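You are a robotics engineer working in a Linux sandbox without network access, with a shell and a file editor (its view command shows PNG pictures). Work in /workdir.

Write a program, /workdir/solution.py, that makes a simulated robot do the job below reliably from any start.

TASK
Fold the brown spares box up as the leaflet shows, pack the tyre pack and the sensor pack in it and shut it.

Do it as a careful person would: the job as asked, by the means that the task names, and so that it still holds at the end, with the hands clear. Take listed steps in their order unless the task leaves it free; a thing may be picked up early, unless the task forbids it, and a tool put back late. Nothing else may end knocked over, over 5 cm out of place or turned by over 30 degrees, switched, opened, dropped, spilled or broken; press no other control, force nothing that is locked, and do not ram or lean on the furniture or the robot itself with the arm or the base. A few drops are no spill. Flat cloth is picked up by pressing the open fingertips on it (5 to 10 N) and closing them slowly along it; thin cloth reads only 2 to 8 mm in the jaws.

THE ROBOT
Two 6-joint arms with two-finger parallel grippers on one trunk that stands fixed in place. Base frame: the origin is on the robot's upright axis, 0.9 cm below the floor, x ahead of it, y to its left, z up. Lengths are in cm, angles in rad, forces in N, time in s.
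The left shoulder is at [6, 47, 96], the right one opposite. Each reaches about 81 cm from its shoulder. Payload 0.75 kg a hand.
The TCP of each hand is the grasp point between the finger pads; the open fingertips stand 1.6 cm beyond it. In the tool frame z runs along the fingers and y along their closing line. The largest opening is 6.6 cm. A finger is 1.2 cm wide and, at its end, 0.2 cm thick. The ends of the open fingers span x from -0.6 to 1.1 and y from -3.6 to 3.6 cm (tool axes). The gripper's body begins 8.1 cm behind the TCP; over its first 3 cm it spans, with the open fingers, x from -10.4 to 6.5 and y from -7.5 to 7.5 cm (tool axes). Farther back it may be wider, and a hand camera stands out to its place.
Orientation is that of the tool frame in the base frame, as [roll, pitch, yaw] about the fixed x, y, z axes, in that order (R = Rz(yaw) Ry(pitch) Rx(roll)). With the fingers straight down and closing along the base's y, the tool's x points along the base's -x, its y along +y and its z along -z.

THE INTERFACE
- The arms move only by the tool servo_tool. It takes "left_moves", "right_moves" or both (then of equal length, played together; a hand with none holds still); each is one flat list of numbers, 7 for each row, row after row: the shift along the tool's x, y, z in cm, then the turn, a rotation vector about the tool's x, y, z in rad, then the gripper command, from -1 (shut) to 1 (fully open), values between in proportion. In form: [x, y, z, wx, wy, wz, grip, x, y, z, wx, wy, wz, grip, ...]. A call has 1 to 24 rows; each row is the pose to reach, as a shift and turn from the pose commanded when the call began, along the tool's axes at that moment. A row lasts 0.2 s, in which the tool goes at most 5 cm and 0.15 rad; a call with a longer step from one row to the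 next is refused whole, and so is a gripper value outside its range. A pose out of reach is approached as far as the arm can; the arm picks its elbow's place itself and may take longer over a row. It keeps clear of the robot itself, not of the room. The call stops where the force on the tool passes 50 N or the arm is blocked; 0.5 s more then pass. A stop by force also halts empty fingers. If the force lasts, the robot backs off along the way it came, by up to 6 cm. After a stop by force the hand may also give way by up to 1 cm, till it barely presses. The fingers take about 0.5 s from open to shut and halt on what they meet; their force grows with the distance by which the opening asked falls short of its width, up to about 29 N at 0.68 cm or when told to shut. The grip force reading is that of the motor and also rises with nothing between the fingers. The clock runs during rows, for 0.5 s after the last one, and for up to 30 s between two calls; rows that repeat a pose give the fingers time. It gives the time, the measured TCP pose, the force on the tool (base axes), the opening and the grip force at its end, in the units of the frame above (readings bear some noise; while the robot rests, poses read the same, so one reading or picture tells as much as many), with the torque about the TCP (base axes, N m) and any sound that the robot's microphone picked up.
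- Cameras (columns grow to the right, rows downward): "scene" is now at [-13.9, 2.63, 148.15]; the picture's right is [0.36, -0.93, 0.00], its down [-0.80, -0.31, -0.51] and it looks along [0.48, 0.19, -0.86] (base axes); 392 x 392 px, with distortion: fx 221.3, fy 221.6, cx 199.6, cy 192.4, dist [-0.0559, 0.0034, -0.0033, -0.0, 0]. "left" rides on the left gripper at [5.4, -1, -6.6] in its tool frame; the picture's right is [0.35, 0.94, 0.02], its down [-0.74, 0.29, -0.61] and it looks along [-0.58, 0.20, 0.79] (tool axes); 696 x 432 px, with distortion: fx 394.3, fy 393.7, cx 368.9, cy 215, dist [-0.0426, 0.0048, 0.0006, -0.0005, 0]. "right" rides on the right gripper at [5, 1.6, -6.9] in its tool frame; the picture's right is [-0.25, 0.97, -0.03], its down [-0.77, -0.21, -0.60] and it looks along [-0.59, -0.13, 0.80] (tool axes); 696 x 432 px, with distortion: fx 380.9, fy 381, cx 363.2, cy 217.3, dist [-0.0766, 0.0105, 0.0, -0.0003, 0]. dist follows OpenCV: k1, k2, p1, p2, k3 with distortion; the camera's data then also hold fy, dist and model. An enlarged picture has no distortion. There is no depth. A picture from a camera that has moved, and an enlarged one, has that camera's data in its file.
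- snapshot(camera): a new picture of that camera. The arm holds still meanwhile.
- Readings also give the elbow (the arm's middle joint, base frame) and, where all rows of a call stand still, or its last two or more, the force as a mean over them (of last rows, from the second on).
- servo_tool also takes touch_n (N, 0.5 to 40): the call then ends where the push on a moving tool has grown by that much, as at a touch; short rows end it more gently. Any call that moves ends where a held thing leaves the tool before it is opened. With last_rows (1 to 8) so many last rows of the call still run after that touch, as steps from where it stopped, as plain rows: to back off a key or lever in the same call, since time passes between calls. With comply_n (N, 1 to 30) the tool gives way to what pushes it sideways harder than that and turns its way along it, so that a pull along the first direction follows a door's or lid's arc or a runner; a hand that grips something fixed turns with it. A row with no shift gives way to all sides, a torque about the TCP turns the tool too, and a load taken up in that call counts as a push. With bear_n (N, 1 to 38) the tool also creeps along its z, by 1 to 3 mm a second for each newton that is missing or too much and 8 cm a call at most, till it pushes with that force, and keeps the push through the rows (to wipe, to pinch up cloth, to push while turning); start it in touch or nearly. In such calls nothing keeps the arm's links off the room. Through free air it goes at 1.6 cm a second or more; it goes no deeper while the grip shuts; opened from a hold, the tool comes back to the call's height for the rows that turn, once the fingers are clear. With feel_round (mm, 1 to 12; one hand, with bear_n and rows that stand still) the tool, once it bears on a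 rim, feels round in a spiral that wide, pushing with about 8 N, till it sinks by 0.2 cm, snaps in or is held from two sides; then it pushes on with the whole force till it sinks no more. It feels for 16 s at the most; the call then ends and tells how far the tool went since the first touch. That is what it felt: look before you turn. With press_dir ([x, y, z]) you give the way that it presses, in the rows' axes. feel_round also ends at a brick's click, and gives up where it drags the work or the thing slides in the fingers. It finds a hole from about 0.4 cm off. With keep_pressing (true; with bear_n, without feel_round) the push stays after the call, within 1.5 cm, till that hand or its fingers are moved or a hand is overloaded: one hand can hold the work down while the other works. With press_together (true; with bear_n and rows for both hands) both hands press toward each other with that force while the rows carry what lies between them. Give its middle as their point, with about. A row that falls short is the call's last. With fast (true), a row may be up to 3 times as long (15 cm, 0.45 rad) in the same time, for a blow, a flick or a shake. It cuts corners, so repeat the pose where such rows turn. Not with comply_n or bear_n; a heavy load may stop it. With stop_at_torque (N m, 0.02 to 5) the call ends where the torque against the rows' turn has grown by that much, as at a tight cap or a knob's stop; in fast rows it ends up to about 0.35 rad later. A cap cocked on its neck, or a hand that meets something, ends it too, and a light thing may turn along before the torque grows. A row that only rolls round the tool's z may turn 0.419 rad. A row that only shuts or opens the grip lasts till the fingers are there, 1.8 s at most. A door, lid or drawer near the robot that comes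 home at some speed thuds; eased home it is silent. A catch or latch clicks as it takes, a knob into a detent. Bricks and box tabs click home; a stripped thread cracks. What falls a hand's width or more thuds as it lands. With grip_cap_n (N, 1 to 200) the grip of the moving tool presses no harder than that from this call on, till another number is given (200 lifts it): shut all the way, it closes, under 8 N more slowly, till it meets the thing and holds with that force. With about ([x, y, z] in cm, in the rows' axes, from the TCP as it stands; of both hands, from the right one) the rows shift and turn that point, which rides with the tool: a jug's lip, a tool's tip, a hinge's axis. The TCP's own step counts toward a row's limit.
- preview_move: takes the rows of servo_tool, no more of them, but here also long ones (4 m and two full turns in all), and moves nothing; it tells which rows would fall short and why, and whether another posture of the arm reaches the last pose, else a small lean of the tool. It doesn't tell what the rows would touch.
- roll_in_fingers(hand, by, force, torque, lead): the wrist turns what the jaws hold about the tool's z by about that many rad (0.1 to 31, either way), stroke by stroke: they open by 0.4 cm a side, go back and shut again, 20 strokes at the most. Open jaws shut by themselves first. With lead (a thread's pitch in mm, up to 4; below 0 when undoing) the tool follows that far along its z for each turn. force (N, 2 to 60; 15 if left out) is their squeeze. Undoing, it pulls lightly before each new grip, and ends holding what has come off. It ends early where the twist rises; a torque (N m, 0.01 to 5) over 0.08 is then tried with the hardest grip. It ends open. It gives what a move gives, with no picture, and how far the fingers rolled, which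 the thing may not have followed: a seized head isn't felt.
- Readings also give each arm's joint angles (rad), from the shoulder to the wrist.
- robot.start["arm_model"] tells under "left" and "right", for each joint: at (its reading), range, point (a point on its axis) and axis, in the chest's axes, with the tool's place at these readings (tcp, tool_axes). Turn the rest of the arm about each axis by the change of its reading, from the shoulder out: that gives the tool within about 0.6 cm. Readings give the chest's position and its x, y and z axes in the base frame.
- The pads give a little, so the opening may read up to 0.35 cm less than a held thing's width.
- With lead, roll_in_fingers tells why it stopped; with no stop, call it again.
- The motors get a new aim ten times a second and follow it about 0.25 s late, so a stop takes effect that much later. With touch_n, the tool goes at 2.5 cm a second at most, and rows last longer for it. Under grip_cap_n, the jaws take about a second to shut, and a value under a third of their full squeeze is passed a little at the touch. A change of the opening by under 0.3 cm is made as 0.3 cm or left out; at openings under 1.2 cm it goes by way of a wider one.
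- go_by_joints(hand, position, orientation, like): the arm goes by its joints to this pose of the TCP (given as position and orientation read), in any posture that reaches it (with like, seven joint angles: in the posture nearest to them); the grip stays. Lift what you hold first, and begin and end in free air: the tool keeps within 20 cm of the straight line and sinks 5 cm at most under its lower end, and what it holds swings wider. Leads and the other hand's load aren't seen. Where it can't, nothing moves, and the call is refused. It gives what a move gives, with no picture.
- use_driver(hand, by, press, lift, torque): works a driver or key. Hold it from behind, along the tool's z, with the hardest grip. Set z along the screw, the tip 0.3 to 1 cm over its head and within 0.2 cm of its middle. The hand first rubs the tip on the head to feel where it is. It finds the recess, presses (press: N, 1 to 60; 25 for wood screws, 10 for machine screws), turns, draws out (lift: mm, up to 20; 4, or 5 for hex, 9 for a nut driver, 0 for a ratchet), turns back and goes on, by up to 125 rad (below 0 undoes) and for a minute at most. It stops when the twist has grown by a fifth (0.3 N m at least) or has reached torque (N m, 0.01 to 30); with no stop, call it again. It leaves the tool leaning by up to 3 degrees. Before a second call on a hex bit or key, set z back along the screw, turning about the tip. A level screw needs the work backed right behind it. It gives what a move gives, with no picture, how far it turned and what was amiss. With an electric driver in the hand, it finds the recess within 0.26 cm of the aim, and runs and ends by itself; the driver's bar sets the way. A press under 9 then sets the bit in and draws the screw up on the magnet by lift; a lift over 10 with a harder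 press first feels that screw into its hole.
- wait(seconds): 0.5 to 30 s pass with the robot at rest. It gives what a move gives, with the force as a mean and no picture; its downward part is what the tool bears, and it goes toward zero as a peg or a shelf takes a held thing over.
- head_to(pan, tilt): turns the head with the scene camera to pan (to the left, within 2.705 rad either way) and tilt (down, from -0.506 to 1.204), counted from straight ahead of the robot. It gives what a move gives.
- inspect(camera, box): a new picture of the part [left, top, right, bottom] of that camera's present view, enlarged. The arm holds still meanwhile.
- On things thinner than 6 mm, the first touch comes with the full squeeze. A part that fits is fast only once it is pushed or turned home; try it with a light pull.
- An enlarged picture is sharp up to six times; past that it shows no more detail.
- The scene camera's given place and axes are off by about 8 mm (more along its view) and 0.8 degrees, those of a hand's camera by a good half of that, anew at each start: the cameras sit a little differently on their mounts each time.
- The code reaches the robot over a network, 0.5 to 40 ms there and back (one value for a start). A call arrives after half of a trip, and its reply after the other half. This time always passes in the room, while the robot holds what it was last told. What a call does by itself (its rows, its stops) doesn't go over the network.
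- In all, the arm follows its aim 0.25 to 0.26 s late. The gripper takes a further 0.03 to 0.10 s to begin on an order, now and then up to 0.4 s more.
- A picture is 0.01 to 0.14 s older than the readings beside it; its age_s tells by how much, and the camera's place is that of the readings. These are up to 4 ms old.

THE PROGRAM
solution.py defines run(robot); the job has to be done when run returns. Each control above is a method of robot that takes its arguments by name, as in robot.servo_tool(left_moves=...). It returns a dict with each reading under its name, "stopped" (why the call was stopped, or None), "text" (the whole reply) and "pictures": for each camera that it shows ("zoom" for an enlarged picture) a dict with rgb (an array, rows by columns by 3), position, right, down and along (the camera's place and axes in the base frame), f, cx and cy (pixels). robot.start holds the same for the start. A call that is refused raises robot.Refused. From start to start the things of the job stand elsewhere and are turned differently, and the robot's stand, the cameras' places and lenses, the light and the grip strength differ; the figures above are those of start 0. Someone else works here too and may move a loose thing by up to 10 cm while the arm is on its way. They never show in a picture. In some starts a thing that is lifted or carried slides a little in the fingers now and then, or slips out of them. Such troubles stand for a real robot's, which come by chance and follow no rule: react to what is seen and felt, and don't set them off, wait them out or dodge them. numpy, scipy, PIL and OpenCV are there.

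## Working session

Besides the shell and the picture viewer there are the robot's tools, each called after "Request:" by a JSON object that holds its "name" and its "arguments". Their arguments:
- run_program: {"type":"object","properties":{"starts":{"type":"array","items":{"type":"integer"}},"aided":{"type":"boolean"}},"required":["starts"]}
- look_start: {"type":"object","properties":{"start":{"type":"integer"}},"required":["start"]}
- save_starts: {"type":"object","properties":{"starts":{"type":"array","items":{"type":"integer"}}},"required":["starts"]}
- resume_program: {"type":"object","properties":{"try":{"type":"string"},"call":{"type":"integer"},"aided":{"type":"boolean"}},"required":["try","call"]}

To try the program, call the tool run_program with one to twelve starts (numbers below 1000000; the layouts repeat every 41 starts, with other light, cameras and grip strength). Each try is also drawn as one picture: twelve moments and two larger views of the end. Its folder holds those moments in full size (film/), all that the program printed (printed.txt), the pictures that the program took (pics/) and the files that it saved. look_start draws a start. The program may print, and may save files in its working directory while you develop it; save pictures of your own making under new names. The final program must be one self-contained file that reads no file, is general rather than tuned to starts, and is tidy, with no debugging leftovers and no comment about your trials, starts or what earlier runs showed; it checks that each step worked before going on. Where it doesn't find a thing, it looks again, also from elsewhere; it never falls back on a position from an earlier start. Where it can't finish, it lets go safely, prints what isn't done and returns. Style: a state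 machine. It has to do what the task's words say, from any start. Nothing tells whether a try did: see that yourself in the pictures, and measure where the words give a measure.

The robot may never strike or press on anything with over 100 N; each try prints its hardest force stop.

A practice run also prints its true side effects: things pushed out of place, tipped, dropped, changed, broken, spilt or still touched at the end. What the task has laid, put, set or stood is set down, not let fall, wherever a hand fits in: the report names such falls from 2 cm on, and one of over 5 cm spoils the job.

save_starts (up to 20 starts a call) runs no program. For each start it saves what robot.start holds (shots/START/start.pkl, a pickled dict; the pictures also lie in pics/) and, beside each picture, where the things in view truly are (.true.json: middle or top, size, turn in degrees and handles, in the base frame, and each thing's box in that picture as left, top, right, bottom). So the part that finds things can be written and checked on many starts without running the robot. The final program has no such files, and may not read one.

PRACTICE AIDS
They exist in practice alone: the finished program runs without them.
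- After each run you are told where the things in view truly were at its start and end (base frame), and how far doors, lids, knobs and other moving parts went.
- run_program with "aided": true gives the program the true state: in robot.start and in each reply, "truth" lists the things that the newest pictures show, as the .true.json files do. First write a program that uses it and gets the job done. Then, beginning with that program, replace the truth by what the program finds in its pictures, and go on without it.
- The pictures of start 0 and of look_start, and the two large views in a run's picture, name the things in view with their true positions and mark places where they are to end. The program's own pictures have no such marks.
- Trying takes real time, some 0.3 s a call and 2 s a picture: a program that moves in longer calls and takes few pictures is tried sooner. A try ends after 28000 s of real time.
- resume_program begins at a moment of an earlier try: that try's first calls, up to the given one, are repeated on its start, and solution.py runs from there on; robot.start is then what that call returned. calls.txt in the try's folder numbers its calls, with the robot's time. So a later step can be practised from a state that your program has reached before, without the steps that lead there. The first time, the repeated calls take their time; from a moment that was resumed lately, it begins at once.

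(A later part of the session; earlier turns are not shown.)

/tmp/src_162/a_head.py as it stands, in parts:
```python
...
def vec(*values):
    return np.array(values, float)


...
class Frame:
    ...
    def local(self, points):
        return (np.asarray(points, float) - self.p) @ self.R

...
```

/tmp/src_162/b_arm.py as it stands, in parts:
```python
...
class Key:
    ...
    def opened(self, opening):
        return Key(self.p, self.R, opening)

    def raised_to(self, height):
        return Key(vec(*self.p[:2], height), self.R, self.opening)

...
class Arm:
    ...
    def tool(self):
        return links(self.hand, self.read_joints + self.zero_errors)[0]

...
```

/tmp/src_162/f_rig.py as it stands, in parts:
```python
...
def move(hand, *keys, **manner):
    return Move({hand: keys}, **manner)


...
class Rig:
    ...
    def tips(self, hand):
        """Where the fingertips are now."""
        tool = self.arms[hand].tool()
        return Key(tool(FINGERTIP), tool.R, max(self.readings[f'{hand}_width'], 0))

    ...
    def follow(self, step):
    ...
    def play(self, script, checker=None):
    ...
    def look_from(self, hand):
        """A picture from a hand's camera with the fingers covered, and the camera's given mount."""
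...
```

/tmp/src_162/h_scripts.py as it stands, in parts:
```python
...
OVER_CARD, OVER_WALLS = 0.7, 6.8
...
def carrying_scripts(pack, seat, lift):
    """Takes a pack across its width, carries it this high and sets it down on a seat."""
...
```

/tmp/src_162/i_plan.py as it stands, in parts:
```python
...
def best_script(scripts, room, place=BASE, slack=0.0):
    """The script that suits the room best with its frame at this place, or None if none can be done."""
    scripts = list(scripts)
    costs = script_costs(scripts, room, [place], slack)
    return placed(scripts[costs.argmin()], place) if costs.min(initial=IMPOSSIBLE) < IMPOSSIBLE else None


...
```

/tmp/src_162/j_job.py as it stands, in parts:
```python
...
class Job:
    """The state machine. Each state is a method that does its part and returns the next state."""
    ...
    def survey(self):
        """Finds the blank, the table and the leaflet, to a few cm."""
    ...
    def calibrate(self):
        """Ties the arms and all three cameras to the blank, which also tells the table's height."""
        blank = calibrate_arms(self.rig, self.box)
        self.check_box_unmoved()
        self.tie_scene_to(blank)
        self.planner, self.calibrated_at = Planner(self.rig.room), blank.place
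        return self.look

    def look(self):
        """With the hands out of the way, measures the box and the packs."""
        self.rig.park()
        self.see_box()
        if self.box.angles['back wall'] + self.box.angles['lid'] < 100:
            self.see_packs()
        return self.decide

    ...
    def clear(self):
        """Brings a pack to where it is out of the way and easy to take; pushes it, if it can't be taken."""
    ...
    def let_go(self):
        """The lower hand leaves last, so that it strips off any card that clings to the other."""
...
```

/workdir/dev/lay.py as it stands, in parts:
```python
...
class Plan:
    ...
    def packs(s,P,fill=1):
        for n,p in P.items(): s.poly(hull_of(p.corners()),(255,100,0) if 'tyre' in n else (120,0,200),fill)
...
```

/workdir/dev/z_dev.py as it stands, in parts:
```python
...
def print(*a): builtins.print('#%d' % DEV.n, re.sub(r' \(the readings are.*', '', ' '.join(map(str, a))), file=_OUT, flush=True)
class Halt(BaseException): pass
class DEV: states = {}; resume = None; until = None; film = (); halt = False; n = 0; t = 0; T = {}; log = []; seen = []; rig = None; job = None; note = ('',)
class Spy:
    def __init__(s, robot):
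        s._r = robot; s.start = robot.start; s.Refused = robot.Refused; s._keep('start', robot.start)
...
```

Request:
{"name": "run_program", "arguments": {"starts": [70,61,62], "aided": true}}

```text
start 70: the program ran to its end; ended at 171 s after 114 calls; force stops 0; side effects: tyre pack broken; picture: runs/163_start70/film.png
truly, at the start (base frame, cm): brown spares box middle [35.0, 19.4, 74.4], turned 40.0 degrees; tyre pack middle [42.0, -10.8, 75.1], turned 130.0 degrees; brown spares box inside top [34.9, 19.5, 74.5], turned 40.0 degrees; sensor pack middle [53.7, -2.1, 75.1], turned -39.0 degrees; brown spares box left front ear middle [33.7, 3.5, 74.4], turned to -0.0 degrees (shut 90.0, open 0.0); brown spares box right side middle [43.6, 26.7, 74.4], turned to -0.0 degrees (shut 90.0, open 0.0); brown spares box right back ear middle [36.3, 35.3, 74.4], turned to 0.0 degrees (shut 90.0, open 0.0); brown spares box right front ear middle [50.9, 18.2, 74.4], turned to -0.0 degrees (shut 90.0, open 0.0); brown spares box inner wall middle [46.2, 6.3, 74.4], turned to -0.0 degrees (shut 90.0, open 0.0); brown spares box back wall middle [27.6, 28.0, 74.4], turned to -0.0 degrees (shut 90.0, open 0.0); brown spares box wall top middle [44.3, 8.5, 74.4], turned to -0.0 degrees (shut 90.0, open 0.0); brown spares box front wall middle [42.3, 10.8, 74.4], turned to -0.0 degrees (shut 90.0, open 0.0); spares box leaflet middle [49.4, 55.4, 87.5], turned -42.0 degrees; brown spares box left side middle [26.4, 12.0, 74.4], turned to -0.0 degrees (shut 90.0, open 0.0); brown spares box right lid wing middle [28.2, 43.1, 74.4], turned to 0.0 degrees (shut 90.0, open 0.0); brown spares box lid middle [20.6, 36.2, 74.4], turned to 0.0 degrees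 (shut 90.0, open 0.0)
truly, at the end (base frame, cm): brown spares box middle [35.0, 19.4, 74.4], turned 40.0 degrees; tyre pack middle [41.7, -10.7, 75.1], turned 130.0 degrees; brown spares box inside top [34.9, 19.5, 74.5], turned 40.0 degrees; sensor pack middle [53.7, -2.1, 75.1], turned -39.0 degrees; spares box leaflet middle [49.4, 55.4, 87.5], turned -42.0 degrees; brown spares box right lid wing middle [28.2, 43.1, 74.4], turned to 0.0 degrees (shut 90.0, open 0.0); brown spares box right back ear middle [36.3, 35.3, 74.4], turned to 0.0 degrees (shut 90.0, open 0.0); brown spares box lid middle [20.6, 36.2, 74.4], turned to 0.0 degrees (shut 90.0, open 0.0); brown spares box lid flap middle [13.9, 44.1, 74.4], turned to 0.0 degrees (shut 90.0, open 0.0); brown spares box back wall middle [27.6, 28.0, 74.4], turned to -0.0 degrees (shut 90.0, open 0.0); brown spares box right side middle [43.6, 26.7, 74.4], turned to -0.0 degrees (shut 90.0, open 0.0); brown spares box left back ear middle [19.1, 20.6, 74.4], turned to 0.0 degrees (shut 90.0, open 0.0); brown spares box right front ear middle [50.9, 18.2, 74.4], turned to -0.0 degrees (shut 90.0, open 0.0)
truly, parts that move: brown spares box left front ear turns from 90 (shut) to 0 (open) degrees: -0 at the start, -0 to -0 on the way, -0 at the end; brown spares box right side turns from 90 (shut) to 0 (open) degrees: -0 at the start, -0 to -0 on the way, -0 at the end; brown spares box right back ear turns from 90 (shut) to 0 (open) degrees: 0 at the start, 0 to 0 on the way, 0 at the end; brown spares box right front ear turns from 90 (shut) to 0 (open) degrees: -0 at the start, -0 to -0 on the way, -0 at the end; brown spares box inner wall turns from 90 (shut) to 0 (open) degrees: -0 at the start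, -0 to -0 on the way, -0 at the end; brown spares box back wall turns from 90 (shut) to 0 (open) degrees: -0 at the start, -0 to -0 on the way, -0 at the end; brown spares box wall top turns from 90 (shut) to 0 (open) degrees: -0 at the start, -0 to -0 on the way, -0 at the end; brown spares box front wall turns from 90 (shut) to 0 (open) degrees: -0 at the start, -0 to -0 on the way, -0 at the end

start 61: the program ran to its end; ended at 254 s after 158 calls; force stops 0; side effects: tyre pack broken; sensor pack broken; picture: runs/163_start61/film.png
truly, at the start (base frame, cm): brown spares box middle [46.8, 6.4, 74.7], turned 15.0 degrees; tyre pack middle [41.2, -22.8, 75.5], turned -135.0 degrees; brown spares box inside top [46.8, 6.5, 74.9], turned 15.0 degrees; sensor pack middle [36.6, -13.8, 75.5], turned -15.0 degrees; brown spares box left back ear middle [33.0, 14.4, 74.7], turned to 0.0 degrees (shut 90.0, open 0.0); brown spares box left lid wing middle [31.2, 25.5, 74.7], turned to 0.0 degrees (shut 90.0, open 0.0); brown spares box left side middle [35.9, 3.5, 74.7], turned to -0.0 degrees (shut 90.0, open 0.0); brown spares box back wall middle [43.9, 17.3, 74.7], turned to -0.0 degrees (shut 90.0, open 0.0); brown spares box left front ear middle [38.7, -7.4, 74.7], turned to -0.0 degrees (shut 90.0, open 0.0); brown spares box lid middle [41.2, 27.8, 74.7], turned to 0.0 degrees (shut 90.0, open 0.0); brown spares box inner wall middle [51.2, -10.3, 74.7], turned to -0.0 degrees (shut 90.0, open 0.0); brown spares box wall top middle [50.4, -7.5, 74.7], turned to -0.0 degrees (shut 90.0, open 0.0); brown spares box front wall middle [49.7, -4.6, 74.7], turned to -0.0 degrees (shut 90.0, open 0.0); brown spares box right back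 ear middle [54.9, 20.1, 74.7], turned to 0.0 degrees (shut 90.0, open 0.0); brown spares box lid flap middle [38.6, 37.8, 74.7], turned to 0.0 degrees (shut 90.0, open 0.0); brown spares box right lid wing middle [51.0, 30.7, 74.7], turned to 0.0 degrees (shut 90.0, open 0.0)
truly, at the end (base frame, cm): brown spares box middle [46.8, 6.4, 74.7], turned 15.0 degrees; tyre pack middle [41.5, -22.1, 75.5], turned -136.0 degrees; brown spares box inside top [46.8, 6.5, 74.9], turned 15.0 degrees; sensor pack middle [36.6, -13.8, 75.5], turned -15.0 degrees; brown spares box lid flap middle [38.6, 37.8, 74.7], turned to 0.0 degrees (shut 90.0, open 0.0); brown spares box lid middle [41.2, 27.8, 74.7], turned to 0.0 degrees (shut 90.0, open 0.0); brown spares box left lid wing middle [31.2, 25.5, 74.7], turned to 0.0 degrees (shut 90.0, open 0.0); brown spares box right lid wing middle [51.0, 30.7, 74.7], turned to 0.0 degrees (shut 90.0, open 0.0); brown spares box back wall middle [43.9, 17.3, 74.7], turned to -0.0 degrees (shut 90.0, open 0.0); brown spares box left back ear middle [33.0, 14.4, 74.7], turned to 0.0 degrees (shut 90.0, open 0.0)
truly, parts that move: brown spares box left back ear turns from 90 (shut) to 0 (open) degrees: 0 at the start, 0 to 0 on the way, 0 at the end; brown spares box left lid wing turns from 90 (shut) to 0 (open) degrees: 0 at the start, 0 to 0 on the way, 0 at the end; brown spares box left side turns from 90 (shut) to 0 (open) degrees: -0 at the start, -0 to -0 on the way, -0 at the end; brown spares box back wall turns from 90 (shut) to 0 (open) degrees: -0 at the start, -0 to -0 on the way, -0 at the end; brown spares box left front ear turns from 90 (shut) to 0 (open) degrees: -0 at the start, -0 to -0 on the way, -0 at the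 end; brown spares box lid turns from 90 (shut) to 0 (open) degrees: 0 at the start, 0 to 0 on the way, 0 at the end; brown spares box inner wall turns from 90 (shut) to 0 (open) degrees: -0 at the start, -0 to -0 on the way, -0 at the end; brown spares box wall top turns from 90 (shut) to 0 (open) degrees: -0 at the start, -0 to -0 on the way, -0 at the end

start 62: the program ran to its end; ended at 223 s after 140 calls; force stops 0; side effects: tyre pack broken; sensor pack broken; picture: runs/163_start62/film.png
truly, at the start (base frame, cm): brown spares box middle [34.5, 15.0, 74.6], turned 7.0 degrees; tyre pack middle [37.8, -24.2, 75.4], turned -149.0 degrees; brown spares box inside top [34.5, 15.2, 74.8], turned 7.0 degrees; sensor pack middle [52.2, -17.1, 75.3], turned -148.0 degrees; brown spares box right side middle [45.7, 16.5, 74.6], turned to -0.0 degrees (shut 90.0, open 0.0); brown spares box back wall middle [33.0, 26.2, 74.6], turned to -0.0 degrees (shut 90.0, open 0.0); brown spares box right back ear middle [44.2, 27.6, 74.6], turned to 0.0 degrees (shut 90.0, open 0.0); brown spares box front wall middle [35.9, 3.8, 74.6], turned to -0.0 degrees (shut 90.0, open 0.0); brown spares box left side middle [23.3, 13.5, 74.6], turned to -0.0 degrees (shut 90.0, open 0.0); brown spares box right front ear middle [47.1, 5.3, 74.6], turned to -0.0 degrees (shut 90.0, open 0.0); brown spares box wall top middle [36.3, 0.8, 74.6], turned to -0.0 degrees (shut 90.0, open 0.0); brown spares box left back ear middle [21.8, 24.7, 74.6], turned to 0.0 degrees (shut 90.0, open 0.0); brown spares box inner wall middle [36.7, -2.1, 74.6], turned to -0.0 degrees (shut 90.0, open 0.0); brown spares box left front ear middle [24.7, 2.4, 74.6], turned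 to -0.0 degrees (shut 90.0, open 0.0); brown spares box lid middle [31.6, 36.9, 74.6], turned to 0.0 degrees (shut 90.0, open 0.0); brown spares box right lid wing middle [41.7, 38.6, 74.6], turned to 0.0 degrees (shut 90.0, open 0.0)
truly, at the end (base frame, cm): brown spares box middle [34.5, 15.0, 74.6], turned 7.0 degrees; tyre pack middle [38.0, -24.1, 75.4], turned -149.0 degrees; brown spares box inside top [34.5, 15.2, 74.8], turned 7.0 degrees; sensor pack middle [52.0, -16.9, 75.3], turned -148.0 degrees; brown spares box lid flap middle [30.2, 47.2, 74.6], turned to 0.0 degrees (shut 90.0, open 0.0); brown spares box lid middle [31.6, 36.9, 74.6], turned to 0.0 degrees (shut 90.0, open 0.0); brown spares box right lid wing middle [41.7, 38.6, 74.6], turned to 0.0 degrees (shut 90.0, open 0.0); brown spares box left lid wing middle [21.4, 35.9, 74.6], turned to 0.0 degrees (shut 90.0, open 0.0); brown spares box back wall middle [33.0, 26.2, 74.6], turned to -0.0 degrees (shut 90.0, open 0.0); brown spares box right back ear middle [44.2, 27.6, 74.6], turned to 0.0 degrees (shut 90.0, open 0.0); brown spares box left back ear middle [21.8, 24.7, 74.6], turned to 0.0 degrees (shut 90.0, open 0.0); brown spares box right side middle [45.7, 16.5, 74.6], turned to -0.0 degrees (shut 90.0, open 0.0)
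truly, parts that move: brown spares box right side turns from 90 (shut) to 0 (open) degrees: -0 at the start, -0 to -0 on the way, -0 at the end; brown spares box back wall turns from 90 (shut) to 0 (open) degrees: -0 at the start, -0 to -0 on the way, -0 at the end; brown spares box right back ear turns from 90 (shut) to 0 (open) degrees: 0 at the start, 0 to 0 on the way, 0 at the end; brown spares box front wall turns from 90 (shut) to 0 (open) degrees: -0 at the start, -0 to -0 on the way, -0 at the end; brown spares box left side turns from 90 (shut) to 0 (open) degrees: -0 at the start, -0 to -0 on the way, -0 at the end; brown spares box right front ear turns from 90 (shut) to 0 (open) degrees: -0 at the start, -0 to -0 on the way, -0 at the end; brown spares box wall top turns from 90 (shut) to 0 (open) degrees: -0 at the start, -0 to -0 on the way, -0 at the end; brown spares box left back ear turns from 90 (shut) to 0 (open) degrees: 0 at the start, 0 to 0 on the way, 0 at the end
```

```bash
cd /workdir && for d in $(ls -d runs/* | tail -3); do cat $d/out.txt; done
```

```text
#78 cal [-0.2  -0.14  0.26 -0.11]
#78 leaflet [63. 28.] 6
#104   MSG ['heard: crack']
#104 sensor pack static 3:4.3/4.72/3.4s 4:4.2/4.72/2.1s 5:4.4/4.72/2.1s 6:4.0/4.72/2.2s 7:6.1/4.68/2.1s 8:5.6/4.68/2.2s 9:8.9/4.64/2.1s 10:8.7/4.64/2.1s 11:8.9/4.64/2.2s 12:12.4/4.62/2.1s 14:11.9/4.62/2.1s 16:15.7/4.58/2.2s 18:15.4/4.58/2.1s 20:17.4/4.52/2.2s 23:17.8/4.52/2.1s 26:19.9/4.32/2.1s 200:26.7/3.82/2.2s ['heard: crack']
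#153   MSG ['heard: crack']
#153 tyre pack dynamic 2:4.8/5.08/3.1s 3:4.8/5.08/3.2s 4:4.1/5.08/3.1s 5:4.0/5.08/3.1s 6:6.8/5.04/3.3s 6:6.5/5.04/3.2s 6:6.2/5.04/3.2s 7:6.6/5.04/3.4s 7.9:6.4/5.04/3.2s 8.1:6.2/5.04/3.1s 9:6.7/5.04/3.1s 10:8.0/5.02/3.2s 12:9.5/5.00/3.1s 14:12.3/4.98/2.9s 16:15.3/4.96/2.7s 18:15.6/4.96/2.8s 20:18.5/4.94/2.7s 23:19.4/4.92/2.7s 26:21.9/4.78/2.5s 200:28.8/4.32/2.3s ['heard: crack']
#158 sim 253 real 210 cpu 30
#80 cal [ 0.45 -0.15  0.02 -0.45]
#80 leaflet [66.  5.] 16
#100   MSG ['heard: crack']
#100 sensor pack static 3:3.4/4.43/3.7s 4:2.2/4.43/2.1s 5:3.1/4.43/2.2s 6:4.3/4.39/2.1s 7:4.8/4.39/2.1s 8:7.5/4.36/2.2s 9:7.6/4.36/2.1s 10:8.0/4.36/2.1s 11:9.3/4.28/2.2s 12:9.6/4.21/2.1s 14:11.9/3.92/2.1s ['heard: crack']
#135   MSG ['heard: crack']
#135 tyre pack dynamic 2:2.6/4.68/3.5s 3:4.4/4.64/3.5s 4:3.8/4.64/3.4s 5:4.5/4.64/3.3s 6:4.9/4.64/3.3s 6:4.5/4.64/3.5s 6:3.8/4.64/3.3s 7:5.9/4.64/3.3s 7.9:7.4/4.61/3.4s 8.1:6.8/4.61/3.5s 9:7.0/4.61/3.4s 10:7.7/4.50/3.6s 12:9.8/4.25/3.1s ['heard: crack']
#140 sim 222 real 187 cpu 30
#18 one view is left out: the left hand has no clear way
#78 cal [ 0.14  0.   -0.09  0.77]
#78 leaflet [43. 49.] 48
#83 no script
#109   MSG ['heard: crack']
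#109 tyre pack dynamic 2:3.0/5.19/3.1s 3:3.3/5.19/2.9s 4:3.4/5.19/2.9s 5:4.4/5.11/3.2s 6:5.0/5.11/3.2s 6:4.5/5.11/3.2s 6:4.9/5.07/3.4s 7:5.0/5.03/3.2s 7.9:4.5/4.99/3.1s 8.1:5.4/4.88/3.1s 9:5.3/4.80/3.3s ['heard: crack']
#114 sim 171 real 147 cpu 28
```

```bash
cd /workdir && head -14 runs/162_start70/out.txt | cut -c1-160; cat > dev/x9.py <<'E'

def main(robot):
    job = Job(robot); DEV.state = ''; job.tries['survey'] = 1
    if job.survey() == job.calibrate: job.calibrate()
    job.look(); rig = job.rig
    heard = []
    note = rig.note
    def n2(r): note(r); heard.extend(re.findall('heard:.*', r['text']))
    rig.note = n2
    for name in ('sensor pack', 'tyre pack'):
        job.pack_name = name; heard.clear()
        for cap in DEV.caps:
            pack = job.packs[name]; globals()['PACK_GRIP'] = cap
            script = best_script(carrying_scripts(pack, pack.place, OVER_WALLS), rig.room)
            if not script: print('no script'); break
            rig.play(script[:5], job); key = rig.arms['right'].key; R = lambda: '%.1f/%.2f' % (rig.readings['right_grasp_force'], rig.readings['right_width'])
            def rel():
                rig.look_from('right'); t = DEV.T[name]
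                return rig.arms['right'].tool().local(vec(*t['centre'])).round(1), t['tilt']
            o = [R(), rel()]
            try:
                rig.play(script[6:8], job); up = rig.arms['right'].key; o += [R(), rel()]
                rig.follow(move('right', replace(up, p=up.p + (-3, -9, 0)), up, stride=3, grip=cap, carrying=True)); o += [R(), rel()]
                rig.play(script[8:], job)
            except Trouble as t: o.append(t); job.let_go()
            print(name, cap, *o, heard)
            job.look()
            if heard: break
E
dev/rs - - "DEV.caps=(1,2,3)" x9.py
```

```text
#18 one view is left out: the left hand has no clear way
#78 cal [ 0.16 -0.   -0.09  0.79]
#78 leaflet [43. 49.] 48
#83 at 35.2 19.4 41 > clear t[ 42. -10.]
#98 > clear s[54. -2.]
#108 > clear s[45. -9.]
#123 > shift 38 -2 12
#140 at 36.7 2.0 15 > shift 38 -2 12
#157 at 38.2 -3.7 11 > calibrate t[ 53. -23.]
#230 cal [ 0.31  0.13 -0.12  0.57]
#230 leaflet [43. 48.] 48
#233 > lid
#255 LID=31 at 38.4 -4.2 10 > far side lift
#274 fS=40(32) fW=26(20) > shift 40 -4 -6
```

Request:
{"name": "run_program", "arguments": {"starts": [22,23], "aided": true}}

```text
start 22: the program ran to its end; ended at 232 s after 184 calls; force stops 0; side effects: sensor pack was dropped, not set down; sensor pack was let fall 6 cm into its place; picture: runs/164_start22/film.png
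truly, at the start (base frame, cm): brown spares box middle [41.0, 8.4, 75.0], turned -46.0 degrees; tyre pack middle [40.4, -23.5, 75.8], turned 87.0 degrees; brown spares box inside top [41.1, 8.5, 75.1], turned -46.0 degrees; sensor pack middle [30.8, -16.4, 75.8], turned 48.0 degrees; brown spares box right front ear middle [40.7, -7.6, 75.0], turned to -0.0 degrees (shut 90.0, open 0.0); brown spares box left side middle [33.1, 16.5, 75.0], turned to -0.0 degrees (shut 90.0, open 0.0); brown spares box left front ear middle [25.0, 8.7, 75.0], turned to -0.0 degrees (shut 90.0, open 0.0); brown spares box inner wall middle [28.5, -3.6, 75.0], turned to -0.0 degrees (shut 90.0, open 0.0); brown spares box wall top middle [30.6, -1.5, 75.0], turned to -0.0 degrees (shut 90.0, open 0.0); brown spares box left back ear middle [41.3, 24.3, 75.0], turned to 0.0 degrees (shut 90.0, open 0.0); brown spares box front wall middle [32.8, 0.5, 75.0], turned to -0.0 degrees (shut 90.0, open 0.0); brown spares box right side middle [48.8, 0.2, 75.0], turned to -0.0 degrees (shut 90.0, open 0.0); brown spares box back wall middle [49.1, 16.2, 75.0], turned to -0.0 degrees (shut 90.0, open 0.0); brown spares box left lid wing middle [50.1, 31.3, 75.0], turned to 0.0 degrees (shut 90.0, open 0.0); brown spares box right back ear middle [56.9, 8.0, 75.0], turned to 0.0 degrees (shut 90.0, open 0.0); brown spares box lid middle [56.9, 23.7, 75.0], turned to 0.0 degrees (shut 90.0, open 0.0)
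truly, at the end (base frame, cm): brown spares box middle [41.0, 8.4, 75.0], turned -46.0 degrees; tyre pack middle [40.0, -23.2, 75.8], turned 89.0 degrees; brown spares box inside top [41.1, 8.5, 75.1], turned -46.0 degrees; sensor pack middle [28.1, -24.8, 75.8], turned 43.0 degrees; brown spares box left lid wing middle [50.1, 31.3, 75.0], turned to 0.0 degrees (shut 90.0, open 0.0); brown spares box left back ear middle [41.3, 24.3, 75.0], turned to 0.0 degrees (shut 90.0, open 0.0); brown spares box left side middle [33.1, 16.5, 75.0], turned to -0.0 degrees (shut 90.0, open 0.0); brown spares box lid middle [56.9, 23.7, 75.0], turned to 0.0 degrees (shut 90.0, open 0.0)
truly, parts that move: brown spares box right front ear turns from 90 (shut) to 0 (open) degrees: -0 at the start, -0 to -0 on the way, -0 at the end; brown spares box left side turns from 90 (shut) to 0 (open) degrees: -0 at the start, -0 to -0 on the way, -0 at the end; brown spares box left front ear turns from 90 (shut) to 0 (open) degrees: -0 at the start, -0 to -0 on the way, -0 at the end; brown spares box inner wall turns from 90 (shut) to 0 (open) degrees: -0 at the start, -0 to -0 on the way, -0 at the end; brown spares box wall top turns from 90 (shut) to 0 (open) degrees: -0 at the start, -0 to -0 on the way, -0 at the end; brown spares box left back ear turns from 90 (shut) to 0 (open) degrees: 0 at the start, 0 to 0 on the way, 0 at the end; brown spares box front wall turns from 90 (shut) to 0 (open) degrees: -0 at the start, -0 to -0 on the way, -0 at the end; brown spares box right side turns from 90 (shut) to 0 (open) degrees: -0 at the start, -0 to -0 on the way, -0 at the end

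start 23: the program ran to its end; ended at 245 s after 189 calls; force stops 0; side effects: none; picture: runs/164_start23/film.png
truly, at the start (base frame, cm): brown spares box middle [43.7, 10.6, 75.1], turned 45.0 degrees; tyre pack middle [37.9, -15.8, 75.9], turned 151.0 degrees; brown spares box inside top [43.5, 10.8, 75.2], turned 45.0 degrees; sensor pack middle [53.5, -17.2, 75.8], turned 113.0 degrees; brown spares box back wall middle [35.7, 18.7, 75.1], turned to -0.0 degrees (shut 90.0, open 0.0); brown spares box left back ear middle [27.7, 10.7, 75.1], turned to 0.0 degrees (shut 90.0, open 0.0); brown spares box lid middle [28.1, 26.4, 75.1], turned to 0.0 degrees (shut 90.0, open 0.0); brown spares box left lid wing middle [20.6, 19.5, 75.1], turned to 0.0 degrees (shut 90.0, open 0.0); brown spares box left side middle [35.6, 2.7, 75.1], turned to 0.0 degrees (shut 90.0, open 0.0); brown spares box right back ear middle [43.8, 26.6, 75.1], turned to 0.0 degrees (shut 90.0, open 0.0); brown spares box right lid wing middle [35.2, 33.9, 75.1], turned to 0.0 degrees (shut 90.0, open 0.0); brown spares box right side middle [51.7, 18.6, 75.1], turned to -0.0 degrees (shut 90.0, open 0.0); brown spares box lid flap middle [20.9, 33.8, 75.1], turned to 0.0 degrees (shut 90.0, open 0.0); brown spares box front wall middle [51.6, 2.6, 75.1], turned to -0.0 degrees (shut 90.0, open 0.0); brown spares box left front ear middle [43.5, -5.3, 75.1], turned to -0.0 degrees (shut 90.0, open 0.0); brown spares box wall top middle [53.7, 0.4, 75.1], turned to -0.0 degrees (shut 90.0, open 0.0)
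truly, at the end (base frame, cm): brown spares box middle [43.7, 10.6, 75.1], turned 45.0 degrees; tyre pack middle [38.1, -15.7, 75.9], turned 152.0 degrees; brown spares box inside top [43.5, 10.8, 75.2], turned 45.0 degrees; sensor pack middle [53.2, -17.2, 75.8], turned 113.0 degrees; brown spares box right lid wing middle [35.2, 33.9, 75.1], turned to 0.0 degrees (shut 90.0, open 0.0); brown spares box lid flap middle [20.9, 33.8, 75.1], turned to 0.0 degrees (shut 90.0, open 0.0); brown spares box lid middle [28.1, 26.4, 75.1], turned to 0.0 degrees (shut 90.0, open 0.0); brown spares box right back ear middle [43.8, 26.6, 75.1], turned to 0.0 degrees (shut 90.0, open 0.0); brown spares box back wall middle [35.7, 18.7, 75.1], turned to -0.0 degrees (shut 90.0, open 0.0); brown spares box left lid wing middle [20.6, 19.5, 75.1], turned to 0.0 degrees (shut 90.0, open 0.0); brown spares box right side middle [51.7, 18.6, 75.1], turned to -0.0 degrees (shut 90.0, open 0.0)
truly, parts that move: brown spares box back wall turns from 90 (shut) to 0 (open) degrees: -0 at the start, -0 to -0 on the way, -0 at the end; brown spares box left back ear turns from 90 (shut) to 0 (open) degrees: 0 at the start, 0 to 0 on the way, 0 at the end; brown spares box lid turns from 90 (shut) to 0 (open) degrees: 0 at the start, 0 to 0 on the way, 0 at the end; brown spares box left lid wing turns from 90 (shut) to 0 (open) degrees: 0 at the start, 0 to 0 on the way, 0 at the end; brown spares box left side turns from 90 (shut) to 0 (open) degrees: 0 at the start, 0 to 0 on the way, 0 at the end; brown spares box right back ear turns from 90 (shut) to 0 (open) degrees: 0 at the start, 0 to 0 on the way, 0 at the end; brown spares box right lid wing turns from 90 (shut) to 0 (open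) degrees: 0 at the start, 0 to 0 on the way, 0 at the end; brown spares box right side turns from 90 (shut) to 0 (open) degrees: -0 at the start, -0 to -0 on the way, -0 at the end
```

```bash
cd /workdir && for d in $(ls -d runs/* | tail -2); do cat $d/out.txt | sed 's/array//g'; done; dev/rs 162_start70 123 "DEV.caps=(1,2,3,3,4,4,5,5,6)" x9.py
```

```text
#82 cal [-0.3  -0.34  0.08  0.3 ]
#82 leaflet [63.  2.] -30
#99 sensor pack 1 3.9/4.73 (([-0.2, -0.2,  1.2]), 0) 3.0/4.73 (([-0.1, -0.2,  1.3]), 0) stopped in row 8 (right hand): the held thing left the tool; the commanded pose is now the measured one []
#117 sensor pack 2 3.9/4.69 (([-0.4, -0.2,  1.1]), 0) 4.0/4.69 (([-0.4, -0.2,  1.1]), 1) 3.9/4.69 (([-0.4, -0.2,  1.1]), 0) []
#134 sensor pack 3 3.8/4.69 (([-0.4, -0.2,  1.1]), 0) 4.3/4.69 (([-0.3, -0.1,  1.1]), 1) 4.1/4.69 (([-0.3, -0.1,  1.2]), 1) []
#151 tyre pack 1 2.6/5.10 (([ 0. , -0.3,  1.1]), 0) 3.0/5.10 (([ 0. , -0.1,  1.1]), 0) 2.4/5.10 (([-0. , -0.2,  1.1]), 0) []
#168 tyre pack 2 1.4/5.13 (([-0.1, -0.2,  1.1]), 0) 3.1/5.07 (([-0. , -0.2,  1.1]), 0) 3.0/5.07 (([-0. , -0.1,  1.2]), 0) []
#181 tyre pack 3 4.8/5.03 (([ 0. , -0.2,  1.2]), 0) stopped in row 3 (right hand): the held thing left the tool; the commanded pose is now the measured one []
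#184 sim 232 real 213 cpu 34
#81 cal [ 0.01  0.75 -0.01  0.94]
#81 leaflet [61. 20.] 26
#100 sensor pack 1 3.6/4.39 (([0.9, 0.2, 0.9]), 0) 1.7/4.39 (([0.9, 0.3, 0.9]), 0) 2.1/4.39 (([0.9, 0.2, 0.9]), 0) []
#117 sensor pack 2 1.8/4.42 (([1. , 0.3, 0.8]), 0) 0.8/4.42 (([1. , 0.3, 0.9]), 1) 1.1/4.42 (([1.1, 0.2, 0.8]), 0) []
#134 sensor pack 3 4.3/4.39 (([0.9, 0.2, 0.8]), 0) 4.0/4.39 (([0.9, 0.2, 0.7]), 0) 4.4/4.39 (([0.8, 0.2, 0.7]), 1) []
#151 tyre pack 1 1.5/4.69 (([-0.4, -0.4,  1.3]), 0) 1.3/4.69 (([-0.5, -0.3,  1.4]), 0) 1.3/4.69 (([-0.4, -0.4,  1.3]), 0) []
#168 tyre pack 2 3.0/4.66 (([-0.5, -0.3,  1.3]), 0) 3.5/4.66 (([-0.4, -0.4,  1.3]), 0) 3.0/4.66 (([-0.4, -0.3,  1.3]), 0) []
#185 tyre pack 3 4.0/4.66 (([-0.4, -0.4,  1.3]), 0) 4.2/4.66 (([-0.5, -0.3,  1.2]), 0) 4.0/4.66 (([-0.3, -0.4,  1.3]), 0) []
#189 sim 244 real 217 cpu 34
/workdir/runs/162_start70
```

Request:
{"name": "resume_program", "arguments": {"try": "162_start70", "call": 123, "aided": true}}

```text
start 70: the program ran to its end; ended at 232 s after 41 calls; force stops 0; side effects: sensor pack broken; picture: runs/165_start70/film.png
truly, at the start (base frame, cm): brown spares box middle [35.0, 19.4, 74.4], turned 40.0 degrees; tyre pack middle [42.0, -10.8, 75.1], turned 130.0 degrees; brown spares box inside top [34.9, 19.5, 74.5], turned 40.0 degrees; sensor pack middle [53.7, -2.1, 75.1], turned -39.0 degrees; brown spares box left front ear middle [33.7, 3.5, 74.4], turned to -0.0 degrees (shut 90.0, open 0.0); brown spares box right side middle [43.6, 26.7, 74.4], turned to -0.0 degrees (shut 90.0, open 0.0); brown spares box right back ear middle [36.3, 35.3, 74.4], turned to 0.0 degrees (shut 90.0, open 0.0); brown spares box right front ear middle [50.9, 18.2, 74.4],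 turned to -0.0 degrees (shut 90.0, open 0.0); brown spares box inner wall middle [46.2, 6.3, 74.4], turned to -0.0 degrees (shut 90.0, open 0.0); brown spares box back wall middle [27.6, 28.0, 74.4], turned to -0.0 degrees (shut 90.0, open 0.0); brown spares box wall top middle [44.3, 8.5, 74.4], turned to -0.0 degrees (shut 90.0, open 0.0); brown spares box front wall middle [42.3, 10.8, 74.4], turned to -0.0 degrees (shut 90.0, open 0.0); spares box leaflet middle [49.4, 55.4, 87.5], turned -42.0 degrees; brown spares box left side middle [26.4, 12.0, 74.4], turned to -0.0 degrees (shut 90.0, open 0.0); brown spares box right lid wing middle [28.2, 43.1, 74.4], turned to 0.0 degrees (shut 90.0, open 0.0); brown spares box lid middle [20.6, 36.2, 74.4], turned to 0.0 degrees (shut 90.0, open 0.0)
truly, at the end (base frame, cm): brown spares box middle [35.0, 19.4, 74.4], turned 40.0 degrees; tyre pack middle [49.1, -17.4, 75.1], turned -129.0 degrees; brown spares box inside top [34.9, 19.5, 74.5], turned 40.0 degrees; sensor pack middle [61.2, -15.7, 75.1], turned 52.0 degrees; spares box leaflet middle [49.4, 55.4, 87.5], turned -42.0 degrees; brown spares box right lid wing middle [28.2, 43.1, 74.4], turned to 0.0 degrees (shut 90.0, open 0.0); brown spares box right back ear middle [36.3, 35.3, 74.4], turned to 0.0 degrees (shut 90.0, open 0.0); brown spares box lid middle [20.6, 36.2, 74.4], turned to 0.0 degrees (shut 90.0, open 0.0); brown spares box inner wall middle [46.2, 6.3, 74.4], turned to -0.0 degrees (shut 90.0, open 0.0); brown spares box left front ear middle [33.7, 3.5, 74.4], turned to -0.0 degrees (shut 90.0, open 0.0); brown spares box wall top middle [44.3, 8.5, 74.4], turned to -0.0 degrees (shut 90.0, open 0.0); brown spares box back wall middle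 [27.6, 28.0, 74.4], turned to -0.0 degrees (shut 90.0, open 0.0); brown spares box front wall middle [42.3, 10.8, 74.4], turned to -0.0 degrees (shut 90.0, open 0.0); brown spares box right side middle [43.6, 26.7, 74.4], turned to -0.0 degrees (shut 90.0, open 0.0); brown spares box right front ear middle [50.9, 18.2, 74.4], turned to -0.0 degrees (shut 90.0, open 0.0); brown spares box left side middle [26.4, 12.0, 74.4], turned to -0.0 degrees (shut 90.0, open 0.0)
truly, parts that move: brown spares box left front ear turns from 90 (shut) to 0 (open) degrees: -0 at the start, -0 to -0 on the way, -0 at the end; brown spares box right side turns from 90 (shut) to 0 (open) degrees: -0 at the start, -0 to -0 on the way, -0 at the end; brown spares box right back ear turns from 90 (shut) to 0 (open) degrees: 0 at the start, 0 to 0 on the way, 0 at the end; brown spares box right front ear turns from 90 (shut) to 0 (open) degrees: -0 at the start, -0 to -0 on the way, -0 at the end; brown spares box inner wall turns from 90 (shut) to 0 (open) degrees: -0 at the start, -0 to -0 on the way, -0 at the end; brown spares box back wall turns from 90 (shut) to 0 (open) degrees: -0 at the start, -0 to -0 on the way, -0 at the end; brown spares box wall top turns from 90 (shut) to 0 (open) degrees: -0 at the start, -0 to -0 on the way, -0 at the end; brown spares box front wall turns from 90 (shut) to 0 (open) degrees: -0 at the start, -0 to -0 on the way, -0 at the end
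```

```bash
cd /workdir && for d in $(ls -d runs/* | tail -1); do cat $d/out.txt | sed 's/array//g'; done
```

```text
#140 sensor pack 1 0.9/4.21 (([0.9, 0.1, 0.9]), 0) 0.9/4.21 (([1. , 0.2, 0.9]), 0) 1.2/4.21 (([0.9, 0.2, 0.9]), 1) []
#149   MSG ['heard: crack']
#157 sensor pack 2 2.3/3.71 (([1. , 0.1, 1.1]), 0) 3.1/3.71 (([0.9, 0.2, 1. ]), 0) 3.3/3.71 (([0.9, 0.1, 1.1]), 0) ['heard: crack']
#164 Traceback (most recent call last):
  File "solution.py", line 2744, in main
    rig.play(script[:5], job); key = rig.arms['right'].key; R = lambda: '%.1f/%.2f' % (rig.readings['right_grasp_force'], rig.readings['right_width'])
    ~~~~~~~~^^^^^^^^^^^^^^^^^
  File "solution.py", line 1131, in play
    getattr(checker, step.name)()
    ~~~~~~~~~~~~~~~~~~~~~~~~~~~^^
  File "solution.py", line 2644, in g
    r = f(s, *a, **k)
  File "solution.py", line 2564, in check_pack_unmoved
    raise Trouble(f'the {self.pack_name} has moved')
<run_path>.Trouble: the tyre pack has moved

#164 sim 232 real 64 cpu 18
```

```bash
cd /workdir && cat > dev/x9.py <<'E'

def main(robot):
    job = Job(robot); DEV.state = ''; job.tries['survey'] = 1
    if job.survey() == job.calibrate: job.calibrate()
    job.look(); rig = job.rig
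    heard = []
    note = rig.note
    def n2(r): note(r); heard.extend(re.findall('heard:.*', r['text']))
    rig.note = n2
    def go(key, cap, rows=2):
        t = DEV.t; rig.follow(move('right', key, still_rows=rows, grip=cap))
        return '%.1f/%.2f/%.1fs' % (rig.readings['right_grasp_force'], rig.readings['right_width'], DEV.t - t)
    for name in ('sensor pack', 'tyre pack'):
        job.pack_name = name; heard.clear(); pack = job.packs[name]
        script = best_script(carrying_scripts(pack, pack.place, OVER_WALLS), rig.room)
        rig.play(script[:2], job); print(name, pack.size, DEV.T[name]['size'], 'F', rig.readings['right_force'])
        rig.play(script[3:4], job); key = rig.arms['right'].key; print('F', rig.readings['right_force'], rig.tips('right').p - key.p)
        for rep in range(2):
            o = []
            for w in np.arange(6.3, DEV.T[name]['size'][1] - 0.6, -0.31):
                o.append('%.2f:' % w + go(key.opened(w), 2))
            print(*o); go(key, 2)
        o = []
        for rep in range(10):
            go(key, (200, 2)[rep % 2], 3); o.append(go(key.opened(0), 2, 7))
        print(*o)
        rig.follow(move('right', key, key, key, key.raised_to(key.p[2] + 12), grip=2))
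        job.look()
E
dev/rs 162_start70 123 "" x9.py
```

```text
/workdir/runs/162_start70
```

Request:
{"name": "resume_program", "arguments": {"try": "162_start70", "call": 123, "aided": true}}

```text
start 70: the program ran to its end; ended at 356 s after 94 calls; force stops 0; side effects: tyre pack broken; sensor pack broken; picture: runs/166_start70/film.png
truly, at the start (base frame, cm): brown spares box middle [35.0, 19.4, 74.4], turned 40.0 degrees; tyre pack middle [42.0, -10.8, 75.1], turned 130.0 degrees; brown spares box inside top [34.9, 19.5, 74.5], turned 40.0 degrees; sensor pack middle [53.7, -2.1, 75.1], turned -39.0 degrees; brown spares box left front ear middle [33.7, 3.5, 74.4], turned to -0.0 degrees (shut 90.0, open 0.0); brown spares box right side middle [43.6, 26.7, 74.4], turned to -0.0 degrees (shut 90.0, open 0.0); brown spares box right back ear middle [36.3, 35.3, 74.4], turned to 0.0 degrees (shut 90.0, open 0.0); brown spares box right front ear middle [50.9, 18.2, 74.4], turned to -0.0 degrees (shut 90.0, open 0.0); brown spares box inner wall middle [46.2, 6.3, 74.4], turned to -0.0 degrees (shut 90.0, open 0.0); brown spares box back wall middle [27.6, 28.0, 74.4], turned to -0.0 degrees (shut 90.0, open 0.0); brown spares box wall top middle [44.3, 8.5, 74.4], turned to -0.0 degrees (shut 90.0, open 0.0); brown spares box front wall middle [42.3, 10.8, 74.4], turned to -0.0 degrees (shut 90.0, open 0.0); spares box leaflet middle [49.4, 55.4, 87.5], turned -42.0 degrees; brown spares box left side middle [26.4, 12.0, 74.4], turned to -0.0 degrees (shut 90.0, open 0.0); brown spares box right lid wing middle [28.2, 43.1, 74.4], turned to 0.0 degrees (shut 90.0, open 0.0); brown spares box lid middle [20.6, 36.2, 74.4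], turned to 0.0 degrees (shut 90.0, open 0.0)
truly, at the end (base frame, cm): brown spares box middle [35.0, 19.4, 74.4], turned 40.0 degrees; tyre pack middle [51.9, -22.8, 75.1], turned -128.0 degrees; brown spares box inside top [34.9, 19.5, 74.5], turned 40.0 degrees; sensor pack middle [61.3, -15.1, 75.1], turned 53.0 degrees; spares box leaflet middle [49.4, 55.4, 87.5], turned -42.0 degrees; brown spares box right lid wing middle [28.2, 43.1, 74.4], turned to 0.0 degrees (shut 90.0, open 0.0); brown spares box right back ear middle [36.3, 35.3, 74.4], turned to 0.0 degrees (shut 90.0, open 0.0); brown spares box lid middle [20.6, 36.2, 74.4], turned to 0.0 degrees (shut 90.0, open 0.0); brown spares box back wall middle [27.6, 28.0, 74.4], turned to -0.0 degrees (shut 90.0, open 0.0); brown spares box right side middle [43.6, 26.7, 74.4], turned to -0.0 degrees (shut 90.0, open 0.0)
truly, parts that move: brown spares box left front ear turns from 90 (shut) to 0 (open) degrees: -0 at the start, -0 to -0 on the way, -0 at the end; brown spares box right side turns from 90 (shut) to 0 (open) degrees: -0 at the start, -0 to -0 on the way, -0 at the end; brown spares box right back ear turns from 90 (shut) to 0 (open) degrees: 0 at the start, 0 to 0 on the way, 0 at the end; brown spares box right front ear turns from 90 (shut) to 0 (open) degrees: -0 at the start, -0 to -0 on the way, -0 at the end; brown spares box inner wall turns from 90 (shut) to 0 (open) degrees: -0 at the start, -0 to -0 on the way, -0 at the end; brown spares box back wall turns from 90 (shut) to 0 (open) degrees: -0 at the start, -0 to -0 on the way, -0 at the end; brown spares box wall top turns from 90 (shut) to 0 (open) degrees: -0 at the start, -0 to -0 on the way, -0 at the end; brown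 spares box front wall turns from 90 (shut) to 0 (open) degrees: -0 at the start, -0 to -0 on the way, -0 at the end
```

```bash
cd /workdir && for d in $(ls -d runs/* | tail -1); do cat $d/out.txt | sed 's/array//g'; done
```

```text
#129 sensor pack [6.68 4.1 ] [6.8, 4.4, 1.8] F [1.7, 1.5, 3.0]
#130 F [-10.8, -4.4, 4.3] [-0.16  0.42  0.28]
#138   MSG ['heard: crack']
#139 6.30:0.0/6.32/1.2s 5.99:0.0/6.01/1.1s 5.68:0.1/5.62/1.2s 5.37:0.0/5.30/1.1s 5.06:0.1/4.99/1.1s 4.75:0.1/4.60/1.2s 4.44:0.1/4.52/1.6s 4.13:0.1/4.10/1.7s 3.82:0.1/3.71/1.1s
#149 6.30:0.1/6.32/1.1s 5.99:0.0/5.89/1.2s 5.68:0.0/5.62/1.1s 5.37:0.1/5.30/1.1s 5.06:0.0/4.91/1.2s 4.75:0.2/4.60/1.1s 4.44:0.2/4.49/1.7s 4.13:0.0/4.21/1.1s 3.82:0.1/3.90/1.2s
#170 2.1/3.43/4.1s 3.1/3.39/4.4s 4.2/3.39/4.2s 3.5/3.39/4.4s 4.0/3.39/4.3s 4.0/3.39/4.3s 3.8/3.39/4.3s 4.0/3.39/4.3s 3.6/3.39/4.4s 3.6/3.39/4.2s
#177 tyre pack [10.2   4.97] [10.4, 5.3, 1.7] F [2.4, 0.6, 3.7]
#178 F [1.5, -0.3, 4.7] [-0.05  0.34  0.17]
#183   MSG ['heard: crack']
#184 6.30:0.0/6.32/1.1s 5.99:0.1/5.89/1.2s 5.68:0.0/5.81/1.6s 5.37:0.4/5.23/1.2s 5.06:0.0/5.03/1.6s 4.75:0.0/4.64/1.2s
#191 6.30:0.0/6.32/1.1s 5.99:0.0/6.01/1.2s 5.68:0.2/5.69/1.1s 5.37:0.0/5.30/1.2s 5.06:0.1/4.99/1.1s 4.75:0.0/4.60/1.2s
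#212 3.7/4.37/3.4s 3.8/4.29/3.8s 3.1/4.29/3.6s 2.7/4.25/3.7s 2.3/4.25/3.7s 2.8/4.25/3.7s 2.9/4.21/3.7s 1.8/4.25/3.5s 2.0/4.21/3.6s 1.5/4.25/3.8s
#217 sim 355 real 115 cpu 15
```

```bash
cd /workdir && grep -H "held thing" runs/1[0-6]*/out.txt runs/1[0-6]*/printed.txt 2>/dev/null | cut -c1-150 | grep -i "pack\|clear" | tail -40; ls runs | grep -c .; ls runs | grep "start22$"
```

```text
runs/156_start183/out.txt:#625 pack: stopped in row 6 (right hand): the held thing left the tool; the commanded pose is now the measured one
runs/164_start22/out.txt:#99 sensor pack 1 3.9/4.73 (array([-0.2, -0.2,  1.2]), 0) 3.0/4.73 (array([-0.1, -0.2,  1.3]), 0) stopped in row 8 (right han
runs/164_start22/out.txt:#181 tyre pack 3 4.8/5.03 (array([ 0. , -0.2,  1.2]), 0) stopped in row 3 (right hand): the held thing left the tool; the com
315
111_start22
112_start22
113_start22
114_start22
115_start22
164_start22
```

```bash
cd /workdir && cat > dev/x9.py <<'E'

def main(robot):
    job = Job(robot); DEV.state = ''; job.tries['survey'] = 1
    if job.survey() == job.calibrate: job.calibrate()
    job.look(); rig = job.rig
    def go(key, cap, rows=2):
        t = DEV.t; rig.follow(move('right', key, still_rows=rows, grip=cap))
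        return '%.1f/%.2f/%.1fs' % (rig.readings['right_grasp_force'], rig.readings['right_width'], DEV.t - t)
    for name in ('sensor pack', 'tyre pack'):
        job.pack_name = name; pack = job.packs[name]
        script = best_script(carrying_scripts(pack, pack.place, OVER_WALLS), rig.room)
        rig.play(script[:2] + script[3:4], job); key = rig.arms['right'].key
        for caps in DEV.caps:
            o = []
            for rep in range(8):
                go(key.opened(6.6 - 0.07 * rep), 200, 3); o.append('>'.join(go(key.opened(0), cap, 3) for cap in caps))
            print(name, caps, *o)
        rig.follow(move('right', key, key, key, key.raised_to(key.p[2] + 12), grip=2))
        job.look()
E
dev/rs 162_start70 123 "DEV.caps=((1,),(1,3),(2,),(3,),(4,))" x9.py
```

```text
/workdir/runs/162_start70
```

Request:
{"name": "resume_program", "arguments": {"try": "162_start70", "call": 123, "aided": true}}

```text
start 70: the program ran to its end; ended at 606 s after 196 calls; force stops 0; side effects: tyre pack broken; sensor pack broken; picture: runs/167_start70/film.png
truly, at the start (base frame, cm): brown spares box middle [35.0, 19.4, 74.4], turned 40.0 degrees; tyre pack middle [42.0, -10.8, 75.1], turned 130.0 degrees; brown spares box inside top [34.9, 19.5, 74.5], turned 40.0 degrees; sensor pack middle [53.7, -2.1, 75.1], turned -39.0 degrees; brown spares box left front ear middle [33.7, 3.5, 74.4], turned to -0.0 degrees (shut 90.0, open 0.0); brown spares box right side middle [43.6, 26.7, 74.4], turned to -0.0 degrees (shut 90.0, open 0.0); brown spares box right back ear middle [36.3, 35.3, 74.4], turned to 0.0 degrees (shut 90.0, open 0.0); brown spares box right front ear middle [50.9, 18.2, 74.4], turned to -0.0 degrees (shut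 90.0, open 0.0); brown spares box inner wall middle [46.2, 6.3, 74.4], turned to -0.0 degrees (shut 90.0, open 0.0); brown spares box back wall middle [27.6, 28.0, 74.4], turned to -0.0 degrees (shut 90.0, open 0.0); brown spares box wall top middle [44.3, 8.5, 74.4], turned to -0.0 degrees (shut 90.0, open 0.0); brown spares box front wall middle [42.3, 10.8, 74.4], turned to -0.0 degrees (shut 90.0, open 0.0); spares box leaflet middle [49.4, 55.4, 87.5], turned -42.0 degrees; brown spares box left side middle [26.4, 12.0, 74.4], turned to -0.0 degrees (shut 90.0, open 0.0); brown spares box right lid wing middle [28.2, 43.1, 74.4], turned to 0.0 degrees (shut 90.0, open 0.0); brown spares box lid middle [20.6, 36.2, 74.4], turned to 0.0 degrees (shut 90.0, open 0.0)
truly, at the end (base frame, cm): brown spares box middle [35.0, 19.4, 74.4], turned 40.0 degrees; tyre pack middle [51.9, -22.7, 75.1], turned -128.0 degrees; brown spares box inside top [34.9, 19.5, 74.5], turned 40.0 degrees; sensor pack middle [61.6, -14.7, 75.1], turned 53.0 degrees; spares box leaflet middle [49.4, 55.4, 87.5], turned -42.0 degrees; brown spares box right lid wing middle [28.2, 43.1, 74.4], turned to 0.0 degrees (shut 90.0, open 0.0); brown spares box right back ear middle [36.3, 35.3, 74.4], turned to 0.0 degrees (shut 90.0, open 0.0); brown spares box lid middle [20.6, 36.2, 74.4], turned to 0.0 degrees (shut 90.0, open 0.0); brown spares box back wall middle [27.6, 28.0, 74.4], turned to -0.0 degrees (shut 90.0, open 0.0); brown spares box right side middle [43.6, 26.7, 74.4], turned to -0.0 degrees (shut 90.0, open 0.0)
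truly, parts that move: brown spares box left front ear turns from 90 (shut) to 0 (open) degrees: -0 at the start, -0 to -0 on the way, -0 at the end; brown spares box right side turns from 90 (shut) to 0 (open) degrees: -0 at the start, -0 to -0 on the way, -0 at the end; brown spares box right back ear turns from 90 (shut) to 0 (open) degrees: 0 at the start, 0 to 0 on the way, 0 at the end; brown spares box right front ear turns from 90 (shut) to 0 (open) degrees: -0 at the start, -0 to -0 on the way, -0 at the end; brown spares box inner wall turns from 90 (shut) to 0 (open) degrees: -0 at the start, -0 to -0 on the way, -0 at the end; brown spares box back wall turns from 90 (shut) to 0 (open) degrees: -0 at the start, -0 to -0 on the way, -0 at the end; brown spares box wall top turns from 90 (shut) to 0 (open) degrees: -0 at the start, -0 to -0 on the way, -0 at the end; brown spares box front wall turns from 90 (shut) to 0 (open) degrees: -0 at the start, -0 to -0 on the way, -0 at the end
```

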